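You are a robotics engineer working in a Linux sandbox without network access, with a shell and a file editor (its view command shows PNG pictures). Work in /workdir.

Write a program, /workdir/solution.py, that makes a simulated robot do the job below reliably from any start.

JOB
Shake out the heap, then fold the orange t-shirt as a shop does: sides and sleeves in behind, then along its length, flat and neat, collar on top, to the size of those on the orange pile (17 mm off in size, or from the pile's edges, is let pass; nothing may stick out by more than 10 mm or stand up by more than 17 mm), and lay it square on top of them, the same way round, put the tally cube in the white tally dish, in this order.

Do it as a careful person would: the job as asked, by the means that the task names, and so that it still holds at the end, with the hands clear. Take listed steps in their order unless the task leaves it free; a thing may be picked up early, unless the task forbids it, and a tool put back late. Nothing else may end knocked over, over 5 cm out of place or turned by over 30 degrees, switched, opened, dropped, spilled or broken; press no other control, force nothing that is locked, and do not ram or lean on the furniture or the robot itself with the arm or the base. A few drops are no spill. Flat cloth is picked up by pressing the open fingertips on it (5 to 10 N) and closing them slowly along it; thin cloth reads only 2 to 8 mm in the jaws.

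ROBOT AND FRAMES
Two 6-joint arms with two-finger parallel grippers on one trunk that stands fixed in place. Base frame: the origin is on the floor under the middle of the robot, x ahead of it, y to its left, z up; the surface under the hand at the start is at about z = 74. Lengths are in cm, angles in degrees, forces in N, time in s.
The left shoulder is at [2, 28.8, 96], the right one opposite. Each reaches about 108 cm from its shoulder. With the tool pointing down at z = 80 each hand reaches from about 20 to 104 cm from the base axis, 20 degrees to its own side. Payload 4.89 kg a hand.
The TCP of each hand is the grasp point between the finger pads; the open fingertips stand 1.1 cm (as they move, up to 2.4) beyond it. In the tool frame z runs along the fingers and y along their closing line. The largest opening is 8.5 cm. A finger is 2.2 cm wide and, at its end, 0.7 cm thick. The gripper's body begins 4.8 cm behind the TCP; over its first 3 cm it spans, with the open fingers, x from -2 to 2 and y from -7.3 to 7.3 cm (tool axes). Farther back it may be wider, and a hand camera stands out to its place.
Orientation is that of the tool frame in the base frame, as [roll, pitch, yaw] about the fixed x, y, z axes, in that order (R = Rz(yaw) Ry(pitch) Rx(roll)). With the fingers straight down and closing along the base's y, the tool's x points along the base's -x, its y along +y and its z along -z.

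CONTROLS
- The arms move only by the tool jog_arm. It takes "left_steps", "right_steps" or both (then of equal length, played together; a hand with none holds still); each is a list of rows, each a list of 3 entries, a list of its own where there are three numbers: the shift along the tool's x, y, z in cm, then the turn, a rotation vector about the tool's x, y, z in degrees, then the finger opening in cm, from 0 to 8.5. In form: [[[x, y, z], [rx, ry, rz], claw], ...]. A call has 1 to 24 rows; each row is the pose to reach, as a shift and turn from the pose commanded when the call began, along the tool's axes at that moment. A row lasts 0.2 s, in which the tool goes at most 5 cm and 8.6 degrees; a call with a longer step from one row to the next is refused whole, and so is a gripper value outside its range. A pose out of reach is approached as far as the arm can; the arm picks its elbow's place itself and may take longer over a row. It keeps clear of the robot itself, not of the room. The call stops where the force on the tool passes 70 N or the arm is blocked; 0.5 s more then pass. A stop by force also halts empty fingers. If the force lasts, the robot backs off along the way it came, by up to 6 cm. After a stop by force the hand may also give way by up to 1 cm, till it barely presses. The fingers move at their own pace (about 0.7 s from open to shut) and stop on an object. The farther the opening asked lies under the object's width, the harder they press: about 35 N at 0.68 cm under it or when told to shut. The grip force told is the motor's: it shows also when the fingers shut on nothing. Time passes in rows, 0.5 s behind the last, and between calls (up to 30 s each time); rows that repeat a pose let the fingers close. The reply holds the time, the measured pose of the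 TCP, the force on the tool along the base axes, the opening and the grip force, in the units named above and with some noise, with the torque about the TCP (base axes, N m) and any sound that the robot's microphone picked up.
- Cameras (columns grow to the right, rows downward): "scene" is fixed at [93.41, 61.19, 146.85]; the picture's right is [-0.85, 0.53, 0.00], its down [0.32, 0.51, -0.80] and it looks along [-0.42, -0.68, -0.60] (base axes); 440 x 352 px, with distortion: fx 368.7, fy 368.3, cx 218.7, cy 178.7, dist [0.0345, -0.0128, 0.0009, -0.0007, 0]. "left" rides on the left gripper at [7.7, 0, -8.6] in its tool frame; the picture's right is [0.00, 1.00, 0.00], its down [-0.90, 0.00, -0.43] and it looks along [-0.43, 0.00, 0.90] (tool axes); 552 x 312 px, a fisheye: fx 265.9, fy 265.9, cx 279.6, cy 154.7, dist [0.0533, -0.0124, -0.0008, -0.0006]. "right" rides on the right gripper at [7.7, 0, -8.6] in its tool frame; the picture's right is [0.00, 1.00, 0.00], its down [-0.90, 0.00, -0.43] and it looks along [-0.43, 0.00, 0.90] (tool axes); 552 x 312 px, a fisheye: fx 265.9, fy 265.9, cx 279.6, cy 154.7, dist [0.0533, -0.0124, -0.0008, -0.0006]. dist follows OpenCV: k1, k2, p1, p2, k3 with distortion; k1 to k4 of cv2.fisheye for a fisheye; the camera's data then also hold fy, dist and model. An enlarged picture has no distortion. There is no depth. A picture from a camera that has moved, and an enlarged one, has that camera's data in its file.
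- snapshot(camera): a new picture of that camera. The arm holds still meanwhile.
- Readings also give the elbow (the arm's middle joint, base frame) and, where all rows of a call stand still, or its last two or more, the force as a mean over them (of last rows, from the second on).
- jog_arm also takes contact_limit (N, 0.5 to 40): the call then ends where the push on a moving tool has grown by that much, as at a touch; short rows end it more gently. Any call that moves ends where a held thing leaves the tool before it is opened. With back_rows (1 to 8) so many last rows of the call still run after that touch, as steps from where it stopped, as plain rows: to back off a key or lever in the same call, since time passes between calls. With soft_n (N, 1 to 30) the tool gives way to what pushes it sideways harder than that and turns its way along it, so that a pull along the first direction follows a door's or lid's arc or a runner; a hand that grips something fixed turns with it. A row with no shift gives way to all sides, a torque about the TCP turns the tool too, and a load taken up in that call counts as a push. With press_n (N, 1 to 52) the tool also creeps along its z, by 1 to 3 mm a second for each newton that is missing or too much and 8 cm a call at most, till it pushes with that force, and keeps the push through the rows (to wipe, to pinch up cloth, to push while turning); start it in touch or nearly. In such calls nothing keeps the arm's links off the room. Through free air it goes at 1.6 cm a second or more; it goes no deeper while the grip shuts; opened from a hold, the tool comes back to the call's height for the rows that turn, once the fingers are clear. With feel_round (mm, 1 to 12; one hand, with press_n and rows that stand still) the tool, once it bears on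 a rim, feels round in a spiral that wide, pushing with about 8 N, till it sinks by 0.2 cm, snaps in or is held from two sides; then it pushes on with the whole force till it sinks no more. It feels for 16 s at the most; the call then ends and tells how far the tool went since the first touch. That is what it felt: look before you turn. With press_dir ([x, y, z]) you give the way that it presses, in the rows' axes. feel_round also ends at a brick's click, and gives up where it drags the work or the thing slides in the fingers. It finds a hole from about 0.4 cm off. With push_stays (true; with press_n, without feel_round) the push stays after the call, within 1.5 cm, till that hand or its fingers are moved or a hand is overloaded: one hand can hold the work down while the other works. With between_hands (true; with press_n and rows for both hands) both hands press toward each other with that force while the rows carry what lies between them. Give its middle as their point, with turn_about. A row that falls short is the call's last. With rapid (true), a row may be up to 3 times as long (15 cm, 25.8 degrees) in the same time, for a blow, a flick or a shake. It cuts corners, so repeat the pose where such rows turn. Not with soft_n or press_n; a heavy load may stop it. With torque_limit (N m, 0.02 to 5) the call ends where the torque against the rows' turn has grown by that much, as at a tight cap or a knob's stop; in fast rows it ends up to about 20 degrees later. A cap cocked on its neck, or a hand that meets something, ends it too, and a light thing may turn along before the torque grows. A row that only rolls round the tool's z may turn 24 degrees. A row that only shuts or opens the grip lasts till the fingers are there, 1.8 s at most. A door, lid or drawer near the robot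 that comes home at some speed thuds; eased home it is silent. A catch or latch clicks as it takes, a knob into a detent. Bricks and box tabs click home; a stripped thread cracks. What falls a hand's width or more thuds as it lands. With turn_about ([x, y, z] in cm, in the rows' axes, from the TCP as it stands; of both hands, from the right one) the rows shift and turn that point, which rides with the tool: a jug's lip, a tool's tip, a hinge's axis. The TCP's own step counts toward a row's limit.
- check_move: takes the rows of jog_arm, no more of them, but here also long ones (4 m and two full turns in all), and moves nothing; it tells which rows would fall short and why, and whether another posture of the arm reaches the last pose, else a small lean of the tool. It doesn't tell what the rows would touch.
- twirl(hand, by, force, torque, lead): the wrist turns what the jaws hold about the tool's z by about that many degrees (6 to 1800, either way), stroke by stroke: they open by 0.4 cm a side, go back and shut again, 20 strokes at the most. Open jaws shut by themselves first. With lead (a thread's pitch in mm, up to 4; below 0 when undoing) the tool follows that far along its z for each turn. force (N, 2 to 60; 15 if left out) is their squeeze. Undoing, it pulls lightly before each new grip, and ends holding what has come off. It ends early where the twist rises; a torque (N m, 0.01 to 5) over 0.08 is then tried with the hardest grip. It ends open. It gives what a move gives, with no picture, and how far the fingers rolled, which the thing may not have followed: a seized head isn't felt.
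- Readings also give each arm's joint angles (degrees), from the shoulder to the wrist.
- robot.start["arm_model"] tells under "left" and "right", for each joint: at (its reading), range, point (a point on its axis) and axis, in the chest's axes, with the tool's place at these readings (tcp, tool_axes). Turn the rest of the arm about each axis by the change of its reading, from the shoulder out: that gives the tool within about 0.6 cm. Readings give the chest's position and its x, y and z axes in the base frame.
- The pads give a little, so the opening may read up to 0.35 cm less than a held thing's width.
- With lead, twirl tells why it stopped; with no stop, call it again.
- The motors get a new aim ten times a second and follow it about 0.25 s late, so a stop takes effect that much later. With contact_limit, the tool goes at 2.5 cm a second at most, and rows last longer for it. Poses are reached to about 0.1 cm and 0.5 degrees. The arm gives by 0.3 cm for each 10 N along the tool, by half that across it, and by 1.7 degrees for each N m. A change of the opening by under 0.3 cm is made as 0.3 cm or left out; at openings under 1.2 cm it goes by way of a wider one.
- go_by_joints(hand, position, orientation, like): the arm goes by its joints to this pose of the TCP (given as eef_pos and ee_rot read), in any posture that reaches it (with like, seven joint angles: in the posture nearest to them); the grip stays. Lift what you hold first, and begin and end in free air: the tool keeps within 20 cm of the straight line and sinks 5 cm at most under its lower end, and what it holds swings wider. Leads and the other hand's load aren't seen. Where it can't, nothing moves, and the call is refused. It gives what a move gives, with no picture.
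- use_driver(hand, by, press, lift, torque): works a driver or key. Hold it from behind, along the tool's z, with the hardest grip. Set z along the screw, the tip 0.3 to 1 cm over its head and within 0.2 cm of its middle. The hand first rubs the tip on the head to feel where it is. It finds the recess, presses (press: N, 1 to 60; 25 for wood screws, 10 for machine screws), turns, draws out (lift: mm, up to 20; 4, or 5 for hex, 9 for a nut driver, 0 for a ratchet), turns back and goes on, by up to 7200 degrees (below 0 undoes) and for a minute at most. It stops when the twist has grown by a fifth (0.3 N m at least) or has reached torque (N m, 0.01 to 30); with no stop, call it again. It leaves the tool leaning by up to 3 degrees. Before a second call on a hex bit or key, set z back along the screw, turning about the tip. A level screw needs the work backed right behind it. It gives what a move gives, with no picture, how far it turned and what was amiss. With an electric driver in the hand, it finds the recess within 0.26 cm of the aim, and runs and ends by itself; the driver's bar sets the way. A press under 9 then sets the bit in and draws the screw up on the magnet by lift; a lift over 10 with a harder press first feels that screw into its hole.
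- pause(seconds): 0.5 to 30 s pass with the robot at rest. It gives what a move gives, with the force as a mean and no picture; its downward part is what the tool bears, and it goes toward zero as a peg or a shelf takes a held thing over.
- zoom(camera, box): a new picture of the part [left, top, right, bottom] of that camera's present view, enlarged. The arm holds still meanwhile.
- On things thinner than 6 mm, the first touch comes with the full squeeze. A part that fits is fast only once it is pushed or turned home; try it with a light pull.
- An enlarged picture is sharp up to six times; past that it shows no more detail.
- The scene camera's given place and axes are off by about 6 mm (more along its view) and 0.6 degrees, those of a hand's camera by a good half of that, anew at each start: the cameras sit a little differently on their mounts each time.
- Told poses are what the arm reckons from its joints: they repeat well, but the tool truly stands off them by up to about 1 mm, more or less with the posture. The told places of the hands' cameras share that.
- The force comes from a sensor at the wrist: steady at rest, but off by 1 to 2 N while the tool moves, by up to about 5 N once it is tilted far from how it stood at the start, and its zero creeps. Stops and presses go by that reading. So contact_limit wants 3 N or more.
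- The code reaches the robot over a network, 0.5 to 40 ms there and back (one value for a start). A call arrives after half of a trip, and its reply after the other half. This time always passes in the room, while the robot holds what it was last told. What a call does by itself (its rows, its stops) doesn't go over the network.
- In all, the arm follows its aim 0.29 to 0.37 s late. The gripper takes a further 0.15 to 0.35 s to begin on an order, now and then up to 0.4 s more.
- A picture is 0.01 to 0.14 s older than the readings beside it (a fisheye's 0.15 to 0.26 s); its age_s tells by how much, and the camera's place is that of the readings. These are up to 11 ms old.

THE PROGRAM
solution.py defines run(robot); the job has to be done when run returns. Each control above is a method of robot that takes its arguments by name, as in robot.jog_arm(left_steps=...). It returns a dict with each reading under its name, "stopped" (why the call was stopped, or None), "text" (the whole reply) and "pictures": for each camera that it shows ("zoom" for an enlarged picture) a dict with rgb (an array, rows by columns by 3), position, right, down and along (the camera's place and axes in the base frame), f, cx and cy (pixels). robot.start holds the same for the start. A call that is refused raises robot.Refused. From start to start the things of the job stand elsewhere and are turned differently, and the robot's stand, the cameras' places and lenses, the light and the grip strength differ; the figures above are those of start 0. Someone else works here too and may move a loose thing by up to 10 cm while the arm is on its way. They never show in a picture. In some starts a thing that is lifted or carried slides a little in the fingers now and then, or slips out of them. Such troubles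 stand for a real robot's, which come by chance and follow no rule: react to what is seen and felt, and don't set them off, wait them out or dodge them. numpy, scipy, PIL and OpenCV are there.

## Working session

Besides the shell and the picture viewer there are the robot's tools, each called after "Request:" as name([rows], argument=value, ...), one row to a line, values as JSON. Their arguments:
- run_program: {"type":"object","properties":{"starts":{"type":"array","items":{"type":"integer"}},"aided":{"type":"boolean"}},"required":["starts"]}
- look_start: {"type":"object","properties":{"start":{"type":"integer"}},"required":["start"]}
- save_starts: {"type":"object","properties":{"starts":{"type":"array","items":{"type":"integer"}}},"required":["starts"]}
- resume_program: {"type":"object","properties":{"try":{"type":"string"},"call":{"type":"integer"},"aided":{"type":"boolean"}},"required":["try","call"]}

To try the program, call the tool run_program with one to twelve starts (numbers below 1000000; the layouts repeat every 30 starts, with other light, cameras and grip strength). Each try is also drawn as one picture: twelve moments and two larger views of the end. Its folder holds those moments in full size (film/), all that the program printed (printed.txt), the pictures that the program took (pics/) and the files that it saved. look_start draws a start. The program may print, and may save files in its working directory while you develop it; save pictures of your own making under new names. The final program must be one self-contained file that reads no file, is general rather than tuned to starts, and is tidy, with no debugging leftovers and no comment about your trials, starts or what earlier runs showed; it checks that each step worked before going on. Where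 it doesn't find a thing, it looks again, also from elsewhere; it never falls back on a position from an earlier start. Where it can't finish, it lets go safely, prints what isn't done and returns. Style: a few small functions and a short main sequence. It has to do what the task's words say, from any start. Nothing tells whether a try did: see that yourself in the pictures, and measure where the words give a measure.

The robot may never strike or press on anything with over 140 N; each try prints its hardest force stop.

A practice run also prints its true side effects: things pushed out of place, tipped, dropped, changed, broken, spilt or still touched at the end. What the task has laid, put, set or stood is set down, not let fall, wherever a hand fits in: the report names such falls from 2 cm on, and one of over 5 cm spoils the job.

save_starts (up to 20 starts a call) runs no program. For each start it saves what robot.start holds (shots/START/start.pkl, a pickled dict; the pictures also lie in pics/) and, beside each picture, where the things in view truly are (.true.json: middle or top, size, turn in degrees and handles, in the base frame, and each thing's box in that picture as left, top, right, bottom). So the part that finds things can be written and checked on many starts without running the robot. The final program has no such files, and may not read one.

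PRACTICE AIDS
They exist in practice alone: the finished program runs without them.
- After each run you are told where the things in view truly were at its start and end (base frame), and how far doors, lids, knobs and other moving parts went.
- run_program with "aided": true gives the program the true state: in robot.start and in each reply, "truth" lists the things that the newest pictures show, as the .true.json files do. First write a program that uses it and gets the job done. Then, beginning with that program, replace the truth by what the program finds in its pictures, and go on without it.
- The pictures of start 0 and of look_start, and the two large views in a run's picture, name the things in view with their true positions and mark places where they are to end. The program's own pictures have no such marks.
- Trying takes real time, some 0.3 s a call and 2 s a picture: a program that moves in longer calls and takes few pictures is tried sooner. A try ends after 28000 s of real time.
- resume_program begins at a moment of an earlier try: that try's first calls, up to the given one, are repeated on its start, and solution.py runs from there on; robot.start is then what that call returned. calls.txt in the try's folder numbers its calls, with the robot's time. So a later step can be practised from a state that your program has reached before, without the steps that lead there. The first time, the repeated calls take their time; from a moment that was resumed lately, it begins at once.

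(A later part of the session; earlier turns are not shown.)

```bash
cd /workdir/dev; cut -c1-330 ../runs/035_start1298/log.txt | head -150
```

```text
[   5] #1 get_ready/survey t 3.5 l [67.7, 44.0, 45.0, -0.0, 0.0, 0.0] F[-0.6, 0.2, 0.6] w8.53 r [67.7, -44.0, 45.0, 0.0, -0.0, -0.0] F[0.0, 0.1, -0.4] w8.53 
[   8] #2 get_ready/survey ZOOM 0 [[[75.1,45.5,74.1],[68.1,43.6,74.1],[61.0,52.9,74.1],[73.9,37.1,74.1]],[58.7,44.8,74.5],85.1,0.21]
[  11] #3 get_ready/survey ZOOM 1 [[[75.1,45.5,74.1],[68.1,43.6,74.1],[61.0,52.9,74.1],[73.9,37.1,74.1]],[58.7,44.8,74.5],85.1,0.21]
[  12]   = fit_box [56.39, 1.18] [0.99, -0.16] 22.23 20.68
[  12]   = find_cube [53.14, 71.19] 90.0
[  12]   = find_dish [80.2, -14.2] 5.5
[  20] #4 get_ready/calibrate/calibrate t 10.0 l [52.0, 73.2, 33.0, -58.3, -0.0, -0.0] F[-0.1, 0.9, 0.1] w8.53 r [47.6, -10.0, 25.0, 45.0, -0.1, -0.1] F[0.2, -0.5, -0.2] w4.0 
[  23] #5 get_ready/calibrate/calibrate ZOOM 2 [[[75.1,45.5,74.1],[68.1,43.6,74.1],[61.0,52.9,74.1],[73.9,37.1,74.1]],[58.7,44.8,74.5],85.1,0.21]
[  32] #6 get_ready/calibrate/calibrate t 15.5 l [44.5, 85.1, 33.1, 105.4, 0.1, -0.2] F[-0.6, 0.0, -0.1] w8.53 r [38.0, -9.9, 25.0, 45.0, -0.0, 0.0] F[0.2, 0.0, -0.3] w4.0 
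[  35] #7 get_ready/calibrate/calibrate t 16.9 l [43.8, 86.2, 33.0, 121.7, 0.1, -0.2] F[-0.9, 0.2, 0.1] w8.53 r [38.0, -10.0, 25.0, 45.0, -0.0, 0.0] F[0.7, 0.1, -0.4] w4.0 
[  37] #8 get_ready/calibrate/calibrate ZOOM 3 [[[75.1,45.5,74.1],[68.1,43.6,74.1],[61.0,52.9,74.1],[73.9,37.1,74.1]],[58.7,44.8,74.5],85.1,0.21]
[  41] #9 get_ready/calibrate/calibrate t 19.4 l [54.4, 69.3, 32.9, 121.7, -0.1, 0.1] F[-1.0, 0.0, 0.0] w8.53 r [38.0, -10.0, 25.0, 45.0, -0.0, 0.0] F[0.8, 0.3, -0.1] w4.0 
[  43] #10 get_ready/calibrate/calibrate ZOOM 4 [[[75.1,45.5,74.1],[68.1,43.6,74.1],[61.0,52.9,74.1],[73.9,37.1,74.1]],[58.7,44.8,74.5],85.1,0.21]
[  43]   = camera_error left [-0.33, -0.02, 1.03]
[  50] #11 get_ready/calibrate/calibrate t 25.6 l [38.0, 41.7, 25.0, -44.8, 0.2, 0.2] F[-0.7, 0.7, 0.7] w4.05 r [39.8, -7.7, 26.4, 29.9, 0.0, -0.1] F[-0.2, 0.1, -0.9] w8.53 
[  54] #12 get_ready/calibrate/calibrate t 28.6 l [38.0, 41.8, 25.0, -44.8, 0.0, -0.3] F[-0.5, -0.2, 0.3] w4.05 r [48.8, 3.9, 33.0, -45.1, 0.1, 0.2] F[0.1, -0.3, -0.5] w8.53 
[  56] #13 get_ready/calibrate/calibrate ZOOM 5 [[[75.1,45.5,74.1],[68.1,43.6,74.1],[61.0,52.9,74.1],[73.9,37.1,74.1]],[58.7,44.8,74.5],85.1,0.21]
[  63] #14 get_ready/calibrate/calibrate t 34.1 l [38.0, 52.7, 25.1, -45.3, -0.3, 0.3] F[-0.4, 0.2, 0.6] w4.05 r [39.1, 13.7, 33.0, 118.6, 0.1, -0.3] F[0.5, -0.1, 0.0] w8.53 
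[  65] #15 get_ready/calibrate/calibrate t 35.5 l [38.0, 52.7, 25.0, -44.8, 0.1, 0.0] F[-1.2, 0.6, 0.2] w4.05 r [38.0, 14.6, 32.9, 134.7, 0.1, -0.3] F[0.8, -0.1, -0.2] w8.53 
[  67] #16 get_ready/calibrate/calibrate ZOOM 6 [[[75.1,45.5,74.1],[68.1,43.6,74.1],[61.0,52.9,74.1],[73.9,37.1,74.1]],[58.7,44.8,74.5],85.1,0.21]
[  70] #17 get_ready/calibrate/calibrate t 38.1 l [38.0, 52.6, 25.1, -44.8, 0.1, 0.0] F[-0.9, 0.1, 0.8] w4.05 r [52.1, 0.5, 33.0, 134.7, -0.1, 0.1] F[0.0, 0.5, -0.5] w8.53 
[  72] #18 get_ready/calibrate/calibrate ZOOM 7 [[[75.1,45.5,74.1],[68.1,43.6,74.1],[61.0,52.9,74.1],[73.9,37.1,74.1]],[58.7,44.8,74.5],85.1,0.21]
[  72]   = camera_error right [0.07, 0.11, -0.64]
[  81] #19 get_ready/see_pile t 44.5 l [61.9, 5.1, 31.5, -3.8, -0.2, -0.2] F[0.0, 0.3, -0.3] w8.53 r [44.1, -36.8, 25.0, 45.0, -0.1, 0.0] F[0.0, -0.2, -0.3] w4.0 
[  84] #20 get_ready/see_pile t 46.5 l [63.9, 1.0, 32.0, -0.4, -0.2, -0.2] F[-1.1, 0.7, 0.6] w8.53 r [44.0, -36.8, 25.0, 45.0, -0.1, 0.0] F[0.4, -0.3, -0.4] w4.0 
[  85] #21 get_ready/see_pile ZOOM 8 [[[75.1,45.5,74.1],[68.1,43.6,74.1],[61.0,52.9,74.1],[73.9,37.1,74.1]],[58.7,44.8,74.5],85.1,0.21] ([56.6, 1.0, 77.1] -97.0) ([57.6, 0.6, 75.0] -99.0)
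[  85]   = fit_box [56.35, 1.05] [0.99, -0.11] 21.02 17.18
[  92] #22 get_ready/make_room/move_pile/push_pile/push t 51.6 l [57.7, 13.8, 4.0, -96.4, -2.2, -17.8] F[-1.2, -0.4, 0.2] w8.53 r [38.0, -47.9, 25.0, 45.0, -0.0, 0.1] F[0.2, -0.3, -0.4] w4.0 
[  97] #23 get_ready/make_room/move_pile/push_pile/push t 53.6 l [55.1, -9.9, -0.6, -96.3, -2.2, -17.6] F[-1.1, 0.6, 0.1] w8.53 
[  99] #24 get_ready/make_room/move_pile/push_pile/push t 55.2 l [55.6, -4.8, 14.0, -96.3, -2.1, -17.8] F[-0.8, -0.5, -0.5] w8.53 
[ 105] #25 get_ready/make_room/move_pile/push_pile/see_pile t 59.4 l [41.8, 19.1, 25.0, -44.9, 0.0, 0.0] F[-0.8, 0.7, 0.2] w4.05 r [61.8, -18.7, 32.0, -0.1, 0.2, 0.1] F[-0.3, -0.2, -0.8] w8.53 
[ 108] #26 get_ready/make_room/move_pile/push_pile/see_pile ZOOM 9 [[[75.1,45.5,74.1],[68.1,43.6,74.1],[61.0,52.9,74.1],[73.9,37.1,74.1]],[58.7,44.8,74.5],85.1,0.21] ([54.5, -19.7, 77.1] -97.0) ([55.4, -20.6, 75.0] -100.0)
[ 108]   = fit_box [54.31, -19.74] [1.0, -0.1] 21.68 17.41
[ 114] #27 shake_and_fold/shake_out/heap_ends/see_shirt t 63.8 l [74.4, 44.1, 36.0, -0.2, -0.1, 0.3] F[-0.9, -0.3, -0.3] w8.53 r [38.1, -19.0, 25.0, 45.2, 0.3, -0.1] F[0.0, -0.2, -0.6] w4.0 
[ 116] #28 shake_and_fold/shake_out/heap_ends/see_shirt ZOOM 10 [[[75.1,45.5,74.1],[68.1,43.6,74.1],[61.0,52.9,74.1],[73.9,37.1,74.1]],[58.7,44.8,74.5],85.1,0.21]
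[ 116]   = far_ends [[60.41, 54.64], [75.56, 35.14]]
[ 120] #29 shake_and_fold/shake_out/heap_ends t 66.6 l [74.7, 36.3, 14.0, 6.8, 0.0, -0.3] F[-1.0, 0.2, 0.3] w3.51 r [55.0, -20.7, 24.9, 45.2, -0.1, -0.1] F[-0.1, 0.0, -0.6] w4.0 
[ 132] #30 shake_and_fold/shake_out/heap_ends/pinch t 68.0 l [74.7, 36.2, 2.6, 6.8, 0.1, -0.4] F[-1.0, 0.0, 0.4] w3.51 
[ 158] #31 shake_and_fold/shake_out/heap_ends/pinch t 69.1 l [74.7, 36.3, 0.5, 6.9, 0.2, -0.1] F[-2.9, 0.3, 9.4] w3.56 
[ 225] #32 shake_and_fold/shake_out/heap_ends/pinch t 71.5 l [74.8, 36.3, 0.5, 7.0, 0.2, -0.1] F[0.4, 1.0, 6.2] w0.24 
[ 303] #33 shake_and_fold/shake_out/heap_ends/carry t 74.3 l [89.5, 17.2, 1.3, 6.9, 0.0, -0.2] F[-1.3, 0.5, 0.1] w0.24 
[ 336] #34 shake_and_fold/shake_out/heap_ends/let_go t 75.7 l [89.5, 17.2, 1.5, 6.9, 0.0, -0.2] F[-1.0, -0.8, -0.2] w3.05 
[ 351] #35 shake_and_fold/shake_out/heap_ends/let_go t 76.9 l [94.3, 16.7, 8.5, 6.9, 4.1, -1.5] F[-0.8, 0.0, 0.1] w3.05 
[ 355] #36 shake_and_fold/shake_out/heap_ends/see_shirt t 79.7 l [84.6, 29.2, 36.1, 0.2, 0.3, -0.1] F[-0.4, 0.4, -0.1] w8.53 r [55.0, -21.3, 25.0, 44.7, -0.1, -0.1] F[0.2, -0.2, -0.2] w4.0 
[ 358] #37 shake_and_fold/shake_out/heap_ends/see_shirt ZOOM 11 [[[77.1,44.1,74.2],[75.1,37.2,74.2],[65.5,38.0,74.1],[88.7,17.5,74.1]],[69.9,28.9,74.5],82.4,0.3]
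[ 358]   = far_ends [[63.97, 37.73], [90.22, 16.73]]
[ 364] #38 shake_and_fold/shake_out/heap_ends t 83.5 l [65.6, 36.2, 10.1, -16.4, -0.1, -0.4] F[0.0, 0.9, -0.1] w3.51 r [88.9, 17.9, 10.0, 20.5, 32.7, 12.4] F[-0.3, -0.1, -0.5] w3.51 
[ 366] #39 shake_and_fold/shake_out/heap_ends/unmoved ZOOM 12 [[[77.1,44.1,74.2],[75.1,37.2,74.2],[65.5,38.0,74.1],[88.7,17.5,74.1]],[69.9,28.9,74.5],82.4,0.3]
[ 366]   = unmoved 0.99
[ 368] #40 shake_and_fold/shake_out/heap_ends/unmoved ZOOM 13 [[[77.1,44.1,74.2],[75.1,37.2,74.2],[65.5,38.0,74.1],[88.7,17.5,74.1]],[69.9,28.9,74.5],82.4,0.3]
[ 368]   = unmoved 0.9
[ 371] #41 shake_and_fold/shake_out/pinch t 85.7 l [65.6, 36.3, 2.5, -16.9, -0.1, 0.0] F[-0.4, -0.1, 0.0] w3.51 r [88.8, 17.8, 3.2, 20.5, 32.7, 12.4] F[-0.4, 0.1, -0.6] w3.51 
[ 386] #42 shake_and_fold/shake_out/pinch t 86.7 l [65.7, 36.2, 0.2, -16.9, 0.0, 0.1] F[-2.1, 2.4, 8.9] w3.51 r [88.8, 17.8, 0.8, 20.4, 32.9, 12.3] F[-0.3, 0.2, 1.5] w3.51 
[ 574] #43 shake_and_fold/shake_out/pinch t 93.3 l [65.6, 36.2, 0.3, -16.8, -0.1, -0.2] F[-1.8, 0.3, 5.2] w0.43 r [88.8, 17.9, 0.9, 20.4, 32.9, 12.9] F[-1.3, 1.4, 4.4] w0.27 
[ 709] #44 shake_and_fold/shake_out/carry t 98.2 l [39.2, 35.6, 37.1, -90.0, -0.3, 0.1] F[-0.6, 0.4, 0.4] w0.43 r [39.2, 1.9, 37.1, 89.9, 0.1, 0.1] F[0.1, -0.3, -0.5] w0.27 
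[ 754] #45 shake_and_fold/shake_out/carry t 101.1 l [39.2, 41.2, 37.1, -90.0, -0.3, 0.0] F[-0.7, -0.7, -0.1] w0.43 r [39.2, -3.8, 37.0, 89.9, 0.1, 0.2] F[0.4, 1.6, -0.9] w0.27 
[ 800] #46 shake_and_fold/shake_out/carry t 103.8 l [39.1, 40.8, 35.1, -90.0, -0.3, 0.0] F[-1.3, -0.2, -0.4] w0.43 r [39.1, -3.3, 35.1, 89.9, 0.1, 0.2] F[0.4, 0.7, -0.5] w0.27 
[ 887] #47 shake_and_fold/shake_out/carry t 107.8 l [76.9, 41.1, 1.2, -89.8, -20.1, -0.2] F[-0.1, -0.8, -0.1] w0.43 r [77.0, -3.7, 1.2, 90.0, -20.3, -0.0] F[0.1, 0.8, 0.2] w0.27 
[ 913] #48 shake_and_fold/shake_out/let_go t 109.2 l [76.9, 41.1, 1.4, -89.8, -20.1, -0.2] F[-0.5, 0.4, -1.0] w3.05 r [77.0, -3.7, 1.4, 89.9, -20.3, 0.0] F[0.6, -0.5, -0.2] w2.97 
[ 932] #49 shake_and_fold/shake_out/let_go t 110.6 l [80.9, 44.6, 8.5, -89.8, -20.1, -0.2] F[-0.1, 0.4, -0.1] w3.05 r [81.1, -7.2, 8.5, 90.3, -15.7, 1.9] F[0.4, -0.4, 0.3] w2.97 
[ 940] #50 shake_and_fold/fold/spread/see_shirt t 116.1 l [70.7, 18.7, 36.1, 0.1, -0.3, -0.3] F[-0.9, 0.5, 0.8] w8.53 r [50.7, -19.3, 25.0, 45.0, 0.1, 0.2] F[0.2, -0.6, -0.3] w3.97 
[ 943] #51 shake_and_fold/fold/spread/see_shirt ZOOM 14 [[[47.3,6.2,74.2],[49.8,33.9,74.2],[76.1,40.0,74.4],[76.5,-5.8,74.7]],[68.9,16.1,74.6],77.4,0.7]
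[ 943]   = fit_hem [48.06, 18.7] [1.0, -0.08] 0.39
[ 943]   = fit_body [48.07, 19.17] [0.99, -0.12] 31.13 31.82
[ 943]   = fit_hem [48.06, 18.7] [1.0, -0.08] 0.39
[ 949] #52 shake_and_fold/fold/spread/lay_flat/pinch t 120.0 l [50.0, 32.7, 2.5, -95.5, 0.1, 0.3] F[-1.4, 0.2, 0.1] w3.51 r [47.5, 6.8, 2.5, 84.5, -0.1, -0.3] F[0.3, -0.9, 0.0] w3.48 
[ 958] #53 shake_and_fold/fold/spread/lay_flat/pinch t 121.0 l [50.1, 32.6, 0.2, -95.5, 0.3, 0.3] F[-1.8, 0.0, 6.4] w3.51 r [47.5, 6.9, 0.2, 84.5, 0.1, -0.2] F[-0.2, -1.0, 5.1] w3.48 
[ 993] #54 shake_and_fold/fold/spread/lay_flat/pinch t 122.8 l [51.7, 32.5, 0.3, -95.5, 0.2, 0.1] F[-3.9, 0.0, 9.0] w0.24 r [49.2, 6.7, 0.3, 84.5, -0.1, 0.1] F[-0.5, 0.3, 6.4] w0.24 
[1063] #55 shake_and_fold/fold/spread/lay_flat/carry t 127.2 l [89.1, 31.6, 45.0, -90.0, 44.8, 0.2] F[-1.3, -1.6, 2.1] w0.24 r [89.1, 5.8, 44.8, 90.1, 44.7, -0.0] F[-0.7, -0.1, -1.2] w0.24 
[1114] #56 shake_and_fold/fold/spread/lay_flat/carry t 131.3 l [44.8, 31.8, 1.0, -90.4, 25.4, -0.3] F[-0.9, -0.5, 0.0] w0.24 r [44.7, 5.7, 1.0, 90.0, 24.9, 0.1] F[0.5, -0.3, -0.3] w0.24 
[1137] #57 shake_and_fold/fold/spread/lay_flat/let_go t 132.7 l [44.8, 31.8, 1.3, -90.4, 25.4, -0.3] F[-1.4, -0.2, 1.1] w3.05 r [44.7, 5.7, 1.3, 90.0, 24.9, 0.1] F[-0.3, 0.2, -0.7] w3.05 
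[1150] #58 shake_and_fold/fold/spread/lay_flat/let_go t 134.8 l [40.8, 35.3, 8.2, -90.3, 15.6, 1.6] F[-1.1, -0.2, 0.8] w3.05 r [40.7, 2.3, 8.3, 90.0, 24.9, 0.1] F[-0.2, 0.0, -0.9] w3.05 
[1158] #59 shake_and_fold/fold/spread/see_shirt t 140.2 l [71.9, 18.7, 35.9, -0.4, 0.1, 0.1] F[-1.2, 1.0, 0.2] w8.53 r [51.9, -19.3, 25.0, 44.7, 0.1, 0.1] F[0.1, -0.2, 0.3] w4.05 
[1160] #60 shake_and_fold/fold/spread/see_shirt ZOOM 15 [[[44.3,5.2,74.2],[44.1,32.5,75.1],[73.3,33.1,74.1],[73.4,4.1,74.1]],[85.7,19.4,74.3],77.1,0.9]
[1161]   = fit_hem [43.51, 18.65] [1.0, 0.02] 0.37
[1161]   = fit_body [43.59, 18.63] [1.0, 0.02] 42.97 31.67
[1172] #61 shake_and_fold/fold/fold_side/pinch t 143.9 l [73.1, 36.1, 2.5, 1.0, 0.1, -0.1] F[-0.7, 0.4, 0.4] w3.48 r [44.0, 31.4, 2.3, 1.4, 0.0, -0.3] F[0.0, 0.0, 0.1] w3.51 
[1192] #62 shake_and_fold/fold/fold_side/pinch t 144.9 l [73.2, 36.1, 0.4, 1.0, 0.3, -0.3] F[-3.6, 0.0, 9.4] w3.51 r [44.0, 31.4, 0.2, 1.4, 0.2, -0.2] F[0.1, -0.5, 5.8] w3.56 
[1267] #63 shake_and_fold/fold/fold_side/pinch t 147.3 l [73.3, 34.6, 0.6, 1.4, 0.5, -0.3] F[-2.5, 2.5, 7.7] w0.35 r [44.1, 29.8, 0.3, 1.5, 0.4, -0.3] F[0.2, -0.7, 7.7] w0.35 
[1362] #64 shake_and_fold/fold/fold_side/carry t 150.8 l [73.4, 21.6, 1.6, 1.3, -0.1, 25.0] F[0.0, 0.6, 0.4] w0.35 r [44.2, 24.3, 1.4, 1.4, -0.6, 24.5] F[0.6, 0.4, 0.5] w0.35 
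[1391] #65 shake_and_fold/fold/fold_side/let_go t 152.2 l [73.4, 21.6, 1.8, 1.3, -0.1, 25.0] F[0.3, 0.8, 0.0] w3.05 r [44.2, 24.3, 1.5, 1.4, -0.4, 25.0] F[0.4, 0.2, 0.6] w3.05 
[1410] #66 shake_and_fold/fold/fold_side/let_go t 153.4 l [76.9, 17.2, 8.8, 1.3, -0.2, 24.9] F[-0.1, 0.9, -0.7] w3.05 r [40.9, 20.5, 8.5, 1.4, -0.3, 25.0] F[0.5, 0.1, -0.2] w3.05 
[1422] #67 shake_and_fold/fold/see_shirt t 157.9 l [72.2, 18.9, 36.1, -0.0, 0.1, -0.1] F[-0.9, 0.9, 0.4] w8.48 r [55.0, -20.8, 24.9, 45.1, 0.0, -0.3] F[0.5, 0.1, -0.1] w4.05 
[1424] #68 shake_and_fold/fold/see_shirt ZOOM 16 [[[44.3,5.2,74.2],[44.1,25.7,76.2],[74.3,24.4,75.6],[73.4,4.1,74.1]],[85.7,19.4,74.3],77.5,0.71]
[1432] #69 shake_and_fold/fold/fold_side/pinch t 160.9 l [46.0, 4.5, 2.5, 1.0, 0.1, 0.0] F[-1.5, 0.1, 0.4] w3.48 r [72.5, -0.1, 2.6, 1.2, -0.0, 0.1] F[0.4, -0.3, 0.4] w3.56 
[1451] #70 shake_and_fold/fold/fold_side/pinch t 161.9 l [46.0, 4.6, 0.2, 1.1, 0.1, 0.2] F[-2.7, 0.2, 7.2] w3.51 r [72.6, -0.1, 0.4, 1.3, 0.2, 0.3] F[-1.0, -0.3, 6.3] w3.56 
[1505] #71 shake_and_fold/fold/fold_side/pinch t 164.3 l [46.0, 6.1, 0.3, 1.1, 0.1, -0.1] F[-0.6, -2.3, 7.2] w0.27 r [72.5, 1.6, 0.5, 1.2, 0.3, 0.2] F[-0.4, -0.3, 7.5] w0.27 
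[1566] #72 shake_and_fold/fold/fold_side/carry t 167.0 l [45.7, 15.2, 1.4, 1.0, 0.3, -24.9] F[-0.3, -0.7, -0.4] w0.27 r [72.1, 18.6, 1.7, 1.2, 11.8, -14.2] F[-1.3, -0.4, 0.3] w0.27 
[1594] #73 shake_and_fold/fold/fold_side/let_go t 168.4 l [45.7, 15.2, 1.6, 1.0, 0.3, -24.9] F[0.6, 0.0, 0.1] w2.97 r [72.1, 18.6, 1.8, 1.2, 11.7, -14.2] F[-0.5, -0.3, -0.2] w3.0 
[1620] #74 shake_and_fold/fold/fold_side/let_go t 169.8 l [42.2, 18.7, 8.6, 1.2, 0.6, -25.0] F[-0.2, -1.0, -0.4] w2.97 r [75.5, 23.1, 8.9, 1.2, 21.8, -5.0] F[-0.5, 0.3, 0.4] w3.0 
[1631] #75 shake_and_fold/fold/see_shirt t 175.0 l [72.1, 15.2, 35.9, 0.3, 0.1, 0.1] F[-0.8, 0.3, 0.4] w8.48 r [52.2, -22.8, 25.1, 44.9, 0.0, 0.3] F[0.2, 0.4, 0.0] w4.0 
[1633] #76 shake_and_fold/fold/see_shirt ZOOM 17 [[[44.2,16.1,74.8],[44.2,25.5,76.4],[74.6,25.1,75.7],[72.8,15.3,76.1]],[85.6,19.2,74.3],77.4,0.5]
[1633]   = fit_body [43.8, 19.31] [1.0, -0.01] 42.49 18.01
[1644] #77 shake_and_fold/fold/fold_length/pinch t 178.5 l [45.3, 26.0, 2.8, -90.5, -0.3, -10.2] F[-0.6, -0.4, 0.5] w4.05 r [45.0, 12.5, 2.7, 89.9, 0.1, 9.7] F[-0.1, -0.6, 0.4] w4.0 
[1664] #78 shake_and_fold/fold/fold_length/pinch t 179.6 l [45.3, 26.0, 0.4, -90.5, -0.1, -10.2] F[-1.1, 0.0, 3.4] w4.05 r [45.1, 12.5, 0.4, 89.9, 0.3, 9.8] F[-0.7, -0.8, 4.3] w4.0 
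[1717] #79 shake_and_fold/fold/fold_length/pinch t 181.4 l [47.2, 26.0, 0.5, -90.5, 0.1, -10.3] F[-3.1, 0.5, 6.3] w0.41 r [46.9, 12.5, 0.5, 89.8, 0.0, 10.1] F[-2.4, -0.4, 8.0] w0.16 
[2041] #80 shake_and_fold/fold/fold_length/carry t 185.4 l [79.9, 25.4, 2.5, -90.5, -20.2, -9.6] F[-0.7, 0.2, 0.3] w0.35 r [79.7, 12.0, 2.4, 90.0, -9.3, 17.8] F[0.4, 0.3, 0.8] w0.16 
[2114] #81 shake_and_fold/fold/fold_length/let_go t 186.8 l [79.9, 25.4, 2.7, -90.5, -20.2, -9.6] F[-0.4, 0.2, -0.9] w3.0 r [79.7, 12.0, 2.6, 90.0, -9.2, 17.8] F[0.6, 0.4, -0.1] w3.05 
[2134] #82 shake_and_fold/fold/fold_length/let_go t 188.1 l [84.0, 28.9, 9.7, -90.5, -20.1, -9.6] F[0.2, 0.2, -1.2] w2.97 r [83.7, 8.5, 9.6, 89.9, -5.0, 21.1] F[0.7, 0.2, -0.3] w3.05 
[2141] #83 shake_and_fold/fold/see_packet/see_shirt t 193.5 l [82.1, 19.4, 36.1, -0.3, 0.1, -0.0] F[-0.3, 0.3, -0.2] w8.53 r [55.0, -18.6, 25.0, 45.2, 0.1, -0.1] F[-0.1, 0.1, -0.5] w4.05 
[2143] #84 shake_and_fold/fold/see_packet/see_shirt ZOOM 18 [[[75.4,10.4,75.8],[82.9,24.6,76.4],[75.4,25.4,75.5],[73.3,15.2,75.7]],[85.6,19.2,74.3],79.1,0.3]
[2143]   = fit_box [74.29, 18.77] [1.0, 0.05] 24.43 17.94
[2143] PRINT Starting again: the shirt is not folded to the size of the pile 
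[2146] #85 shake_and_fold/shake_out/heap_ends/see_shirt t 195.2 l [81.5, 18.6, 36.0, 0.2, 0.1, 0.0] F[-0.5, 1.2, -0.3] w8.53 r [55.0, -19.4, 25.0, 45.2, 0.1, -0.1] F[0.0, 0.1, -0.2] w4.05 
[2148] #86 shake_and_fold/shake_out/heap_ends/see_shirt ZOOM 19 [[[75.4,10.4,75.8],[82.9,24.6,76.4],[75.4,25.4,75.5],[73.3,15.2,75.7]],[85.6,19.2,74.3],79.1,0.3]
[2148]   = far_ends [[85.09, 27.29], [62.29, 9.74]]
[2155] #87 shake_and_fold/shake_out/heap_ends t 199.8 l [83.2, 25.9, 10.0, -120.3, -0.2, 0.0] F[-0.3, -0.2, 0.4] w3.51 r [63.6, 10.7, 9.9, -83.6, -0.2, 0.3] F[0.4, -0.2, 0.2] w3.56 
[2157] #88 shake_and_fold/shake_out/heap_ends/unmoved ZOOM 20 [[[75.4,10.4,75.8],[82.9,24.6,76.4],[75.4,25.4,75.5],[73.3,15.2,75.7]],[85.6,19.2,74.3],79.1,0.3]
[2157]   = unmoved 0.96
[2159] #89 shake_and_fold/shake_out/heap_ends/unmoved ZOOM 21 [[[75.4,10.4,75.8],[82.9,24.6,76.4],[75.4,25.4,75.5],[73.3,15.2,75.7]],[85.6,19.2,74.3],79.1,0.3]
[2159]   = unmoved 0.93
[2170] #90 shake_and_fold/shake_out/pinch t 201.1 l [83.2, 25.8, 2.5, -120.3, -0.2, 0.0] F[-1.3, 1.4, 0.7] w3.51 r [63.6, 10.7, 2.5, -83.5, -0.1, -0.0] F[-0.3, 0.0, 0.4] w3.56 
[2215] #91 shake_and_fold/shake_out/pinch t 203.1 l [83.2, 25.8, 0.4, -120.3, -0.3, 0.1] F[-0.4, 0.6, 7.9] w3.56 r [63.8, 10.8, 0.6, -83.6, 0.8, 0.3] F[0.7, -1.3, 12.2] w3.59 
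[2325] #92 shake_and_fold/shake_out/pinch t 206.7 l [83.1, 25.8, 0.5, -120.3, -0.3, 0.2] F[-1.6, 2.9, 8.3] w0.41 r [63.8, 10.8, 0.8, -83.8, 0.3, 0.1] F[1.9, 0.0, 10.2] w0.65 
[2555] #93 shake_and_fold/shake_out/carry t 212.1 l [51.9, 31.9, 31.3, -94.5, -0.4, -0.5] F[-2.3, -7.2, -0.8] w0.41 r [49.5, 5.4, 31.4, 66.3, -0.1, 0.5] F[1.1, 7.1, -0.9] w0.57 
[2620] #94 shake_and_fold/shake_out/carry t 213.9 l [39.0, 32.9, 37.1, -90.1, -0.1, -0.5] F[-0.8, -8.6, -0.3] w0.41 r [39.2, 4.6, 37.1, 90.1, -0.2, 0.4] F[0.5, 8.2, -0.2] w0.51 
[2700] #95 shake_and_fold/shake_out/carry t 216.0 l [39.0, 35.5, 37.1, -90.2, -0.1, -1.0] F[-0.8, -6.1, -0.9] w0.41 r [39.1, 2.0, 37.0, 90.4, -0.4, 0.7] F[0.1, 5.9, -0.7] w0.35 STOP stopped in row 1 (left hand): the force on the tool changed by as much as was asked; the commanded pose now lies on the row's line, as far along as 
[2735] #96 shake_and_fold/shake_out/carry t 217.8 l [39.2, 34.1, 35.0, -90.1, -0.2, 0.7] F[-1.1, -1.0, 0.4] w0.41 r [39.2, 3.3, 35.0, 89.9, 0.1, -0.6] F[-0.1, 1.2, -0.3] w0.35 
[2837] #97 shake_and_fold/shake_out/carry t 221.9 l [77.1, 35.0, 1.2, -89.4, -19.9, 0.2] F[-0.9, -3.9, 0.3] w0.41 r [77.3, 2.3, 1.4, 89.3, -16.3, 2.0] F[0.2, 5.0, 0.2] w0.35 
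[2866] #98 shake_and_fold/shake_out/let_go t 223.3 l [77.1, 35.3, 1.4, -89.8, -20.1, 0.6] F[0.2, 0.0, -0.4] w3.0 r [77.3, 2.0, 1.5, 89.2, -16.0, 1.6] F[0.1, 0.0, -0.2] w3.05 
[2893] #99 shake_and_fold/shake_out/let_go t 225.4 l [81.1, 38.5, 8.3, -89.8, -20.1, 0.6] F[-0.4, 1.0, -1.3] w3.0 r [81.2, -1.4, 8.7, 89.2, -11.2, 4.4] F[0.1, -0.3, -0.3] w3.05 
[2900] #100 shake_and_fold/fold/spread/see_shirt t 230.8 l [71.0, 18.9, 35.7, 0.1, 0.1, 0.8] F[-0.7, -0.2, 0.4] w8.53 r [50.7, -19.7, 25.3, 44.5, 0.1, -0.8] F[-0.2, 0.0, -0.2] w4.05 
[2903] #101 shake_and_fold/fold/spread/see_shirt ZOOM 22 [[[66.9,9.8,75.4],[52.2,7.7,74.2],[66.1,36.4,74.9],[67.2,19.6,75.9]],[75.2,31.9,74.1],78.6,0.5]
[2903]   = fit_hem [58.21, 23.87] [0.81, -0.59] 1.41
[2903]   = fit_body [61.98, 25.37] [0.59, -0.81] 25.81 33.94
[2903]   = fit_hem [58.21, 23.87] [0.81, -0.59] 1.41
[2903] PRINT Starting again: the hem does not lie open 
[2906] #102 shake_and_fold/shake_out/heap_ends/see_shirt t 233.5 l [74.8, 17.4, 36.0, 0.1, -0.2, -0.0] F[-1.0, 0.8, -0.4] w8.53 r [54.8, -20.6, 25.0, 45.1, 0.0, -0.0] F[0.0, 0.0, -0.1] w4.05 
[2908] #103 shake_and_fold/shake_out/heap_ends/see_shirt ZOOM 23 [[[66.9,9.8,75.4],[52.2,7.7,74.2],[66.1,36.4,74.9],[67.2,19.6,75.9]],[75.2,31.9,74.1],78.6,0.5]
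[2908]   = far_ends [[77.45, 38.16], [62.75, 0.66]]
[2914] #104 shake_and_fold/shake_out/heap_ends t 237.3 l [76.6, 36.1, 10.0, -89.3, -0.1, 0.1] F[-0.5, 0.5, -0.7] w3.48 r [63.4, 2.1, 10.1, -52.6, 0.4, -0.1] F[0.3, -0.6, -0.2] w3.56 
[2916] #105 shake_and_fold/shake_out/heap_ends/unmoved ZOOM 24 [[[66.9,9.8,75.4],[52.2,7.7,74.2],[66.1,36.4,74.9],[67.2,19.6,75.9]],[75.2,31.9,74.1],78.6,0.5]
[2916]   = unmoved 0.96
[2917] #106 shake_and_fold/shake_out/heap_ends/unmoved ZOOM 25 [[[66.9,9.8,75.4],[52.2,7.7,74.2],[66.1,36.4,74.9],[67.2,19.6,75.9]],[75.2,31.9,74.1],78.6,0.5]
[2917]   = unmoved 0.97
[2926] #107 shake_and_fold/shake_out/pinch t 238.7 l [76.6, 36.1, 2.6, -89.3, -0.2, 0.1] F[-0.3, 0.4, 0.6] w3.48 r [63.5, 2.2, 2.6, -52.5, 0.4, -0.1] F[0.3, 0.2, -0.1] w3.56 
[2943] #108 shake_and_fold/shake_out/pinch t 239.7 l [76.6, 36.1, 0.2, -89.3, -0.2, -0.0] F[-2.9, 0.8, 5.3] w3.51 r [63.5, 2.2, 0.2, -52.5, 0.5, 0.0] F[-0.1, -0.6, 3.4] w3.56 
[3049] #109 shake_and_fold/shake_out/pinch t 246.3 l [76.6, 36.0, 0.3, -89.5, 0.1, 0.1] F[-1.9, 0.2, 5.8] w0.68 r [63.6, 2.3, 0.3, -52.5, 0.5, 0.0] F[0.8, 1.5, 6.1] w0.57 
[3130] #110 shake_and_fold/shake_out/carry t 251.8 l [43.2, 38.8, 35.0, -90.0, 0.2, -0.2] F[-0.2, -5.5, -0.7] w0.65 r [43.2, -1.4, 35.0, 89.8, 0.0, 0.1] F[0.0, 6.0, -1.2] w0.27 
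[3137] #111 shake_and_fold/shake_out/carry t 252.6 l [39.1, 38.8, 37.0, -90.0, 0.1, -0.2] F[-1.2, -5.1, -0.4] w0.65 r [39.1, -1.3, 36.9, 89.8, -0.0, 0.0] F[0.7, 5.3, -0.3] w0.27 
[3149] #112 shake_and_fold/shake_out/carry t 253.9 l [39.0, 39.4, 37.0, -90.1, -0.1, -0.9] F[-0.6, -7.5, 0.3] w0.65 r [39.0, -2.0, 37.1, 89.9, -0.1, 0.5] F[0.3, 7.6, -0.3] w0.27 STOP stopped in row 1 (right hand): the force on the tool changed by as much as was asked; the commanded pose now lies on the row's line, as far along a
[3163] #113 shake_and_fold/shake_out/carry t 255.8 l [39.2, 38.1, 35.1, -90.2, -0.1, 0.8] F[-0.6, -1.5, 0.0] w0.65 r [39.2, -0.7, 35.0, 89.9, 0.2, -0.5] F[0.1, 2.4, -0.2] w0.27 
[3208] #114 shake_and_fold/shake_out/carry t 259.8 l [77.2, 39.1, 1.3, -89.9, -20.1, 0.6] F[0.2, -4.4, -0.1] w0.65 r [77.3, -1.3, 1.4, 89.7, -19.5, 0.0] F[0.3, 5.4, 0.6] w0.27 
[3223] #115 shake_and_fold/shake_out/let_go t 261.2 l [77.3, 39.3, 1.5, -89.8, -19.9, 1.1] F[-0.5, 0.6, -0.3] w3.05 r [77.3, -1.5, 1.5, 89.6, -19.1, -0.2] F[0.1, -0.4, 0.3] w3.0 
[3233] #116 shake_and_fold/shake_out/let_go t 263.3 l [81.3, 42.6, 8.5, -89.8, -19.9, 1.1] F[-0.5, 0.4, 0.0] w3.05 r [81.3, -5.0, 8.6, 89.7, -13.9, 2.6] F[0.2, -0.3, -0.3] w3.0 
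[3242] #117 shake_and_fold/fold/spread/see_shirt t 268.8 l [71.0, 18.9, 35.7, 0.0, -0.0, 0.9] F[-0.3, 1.1, -0.3] w8.53 r [51.0, -19.6, 25.1, 44.9, 0.3, -0.6] F[-0.3, -0.2, -0.2] w4.0 
[3244] #118 shake_and_fold/fold/spread/see_shirt ZOOM 26 [[[77.8,10.1,74.5],[67.1,0.1,74.3],[70.1,30.7,75.2],[54.1,20.3,74.3]],[75.6,34.4,74.2],78.5,0.46]
[3244]   = fit_hem [62.25, 8.49] [0.79, 0.61] 1.73
[3244]   = fit_body [64.88, 3.94] [0.35, 0.94] 35.15 27.18
[3244]   = fit_hem [62.25, 8.49] [0.79, 0.61] 1.73
```

View /workdir/runs/035_start1298/film.png

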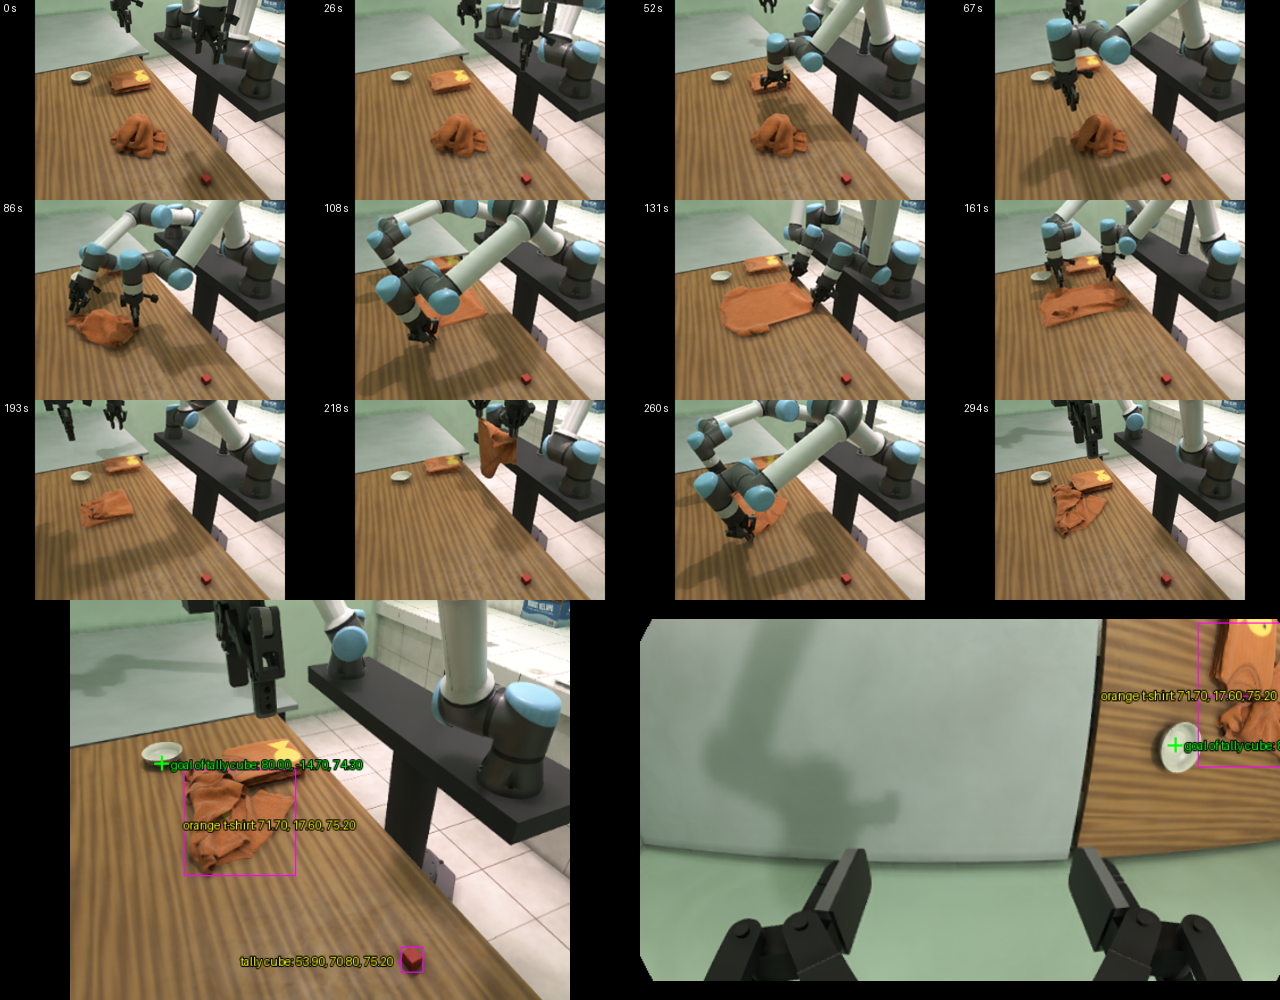

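```bash
cd /workdir/runs/035_start1298; ls pics | grep zoom.png | tr '\n' ' '; python3 - <<'E'
from PIL import Image
import glob
fs=sorted(glob.glob('pics/*_zoom.png'))
ims=[Image.open(fs[k]) for k in (14,15,16,17,18,22)]
w,h=ims[0].size
m=Image.new('RGB',(w*3,h*2))
for i,im in enumerate(ims): m.paste(im,(w*(i%3),h*(i//3)))
m.save('/workdir/m.png')
E
cd /workdir; grep -h "fold_length/pinch" runs/03[0-5]_start*/log.txt | awk 'NR%3==0' | grep -o " w[0-9.]*" | tr -d '\n' | head -c 3000
```

```text
002_zoom.png 003_zoom.png 006_zoom.png 010_zoom.png 012_zoom.png 016_zoom.png 020_zoom.png 022_zoom.png 026_zoom.png 033_zoom.png 035_zoom.png 047_zoom.png 049_zoom.png 050_zoom.png 066_zoom.png 078_zoom.png 087_zoom.png 097_zoom.png 107_zoom.png 109_zoom.png 111_zoom.png 112_zoom.png 127_zoom.png 129_zoom.png 131_zoom.png 132_zoom.png 146_zoom.png 152_zoom.png 154_zoom.png 155_zoom.png 158_zoom.png 159_zoom.png 161_zoom.png 162_zoom.png  w0.4 w0.31 w0.4 w0.4 w0.53 w0.36 w0.53 w0.33 w0.32 w0.36 w0.44 w0.36 w0.51 w0.24 w0.32 w0.41 w0.29 w0.35 w0.43 w0.35 w0.37 w0.68 w0.43 w0.52 w0.38 w0.49 w0.43 w0.53 w0.36 w0.48 w0.32 w0.5 w0.49 w0.49 w0.43 w0.43 w0.5 w0.36 w0.6 w0.55 w0.23 w0.52 w0.52 w0.37 w0.44 w0.52 w0.55 w0.36 w0.24 w0.48 w0.32 w0.36 w0.48 w0.48 w0.43 w0.31 w0.36 w0.48 w0.52 w0.32 w0.55 w0.36 w0.41 w0.44 w0.36 w0.32 w0.36 w0.44 w0.3 w0.49 w0.33 w0.33 w0.4 w0.48 w0.29 w0.31 w0.43 w0.25 w0.37 w0.41 w0.41 w0.16 w0.35 w0.35 w0.32 w0.32 w0.29 w0.4 w0.36 w0.4 w0.22 w0.41 w0.24 w0.4 w0.4 w0.36
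```

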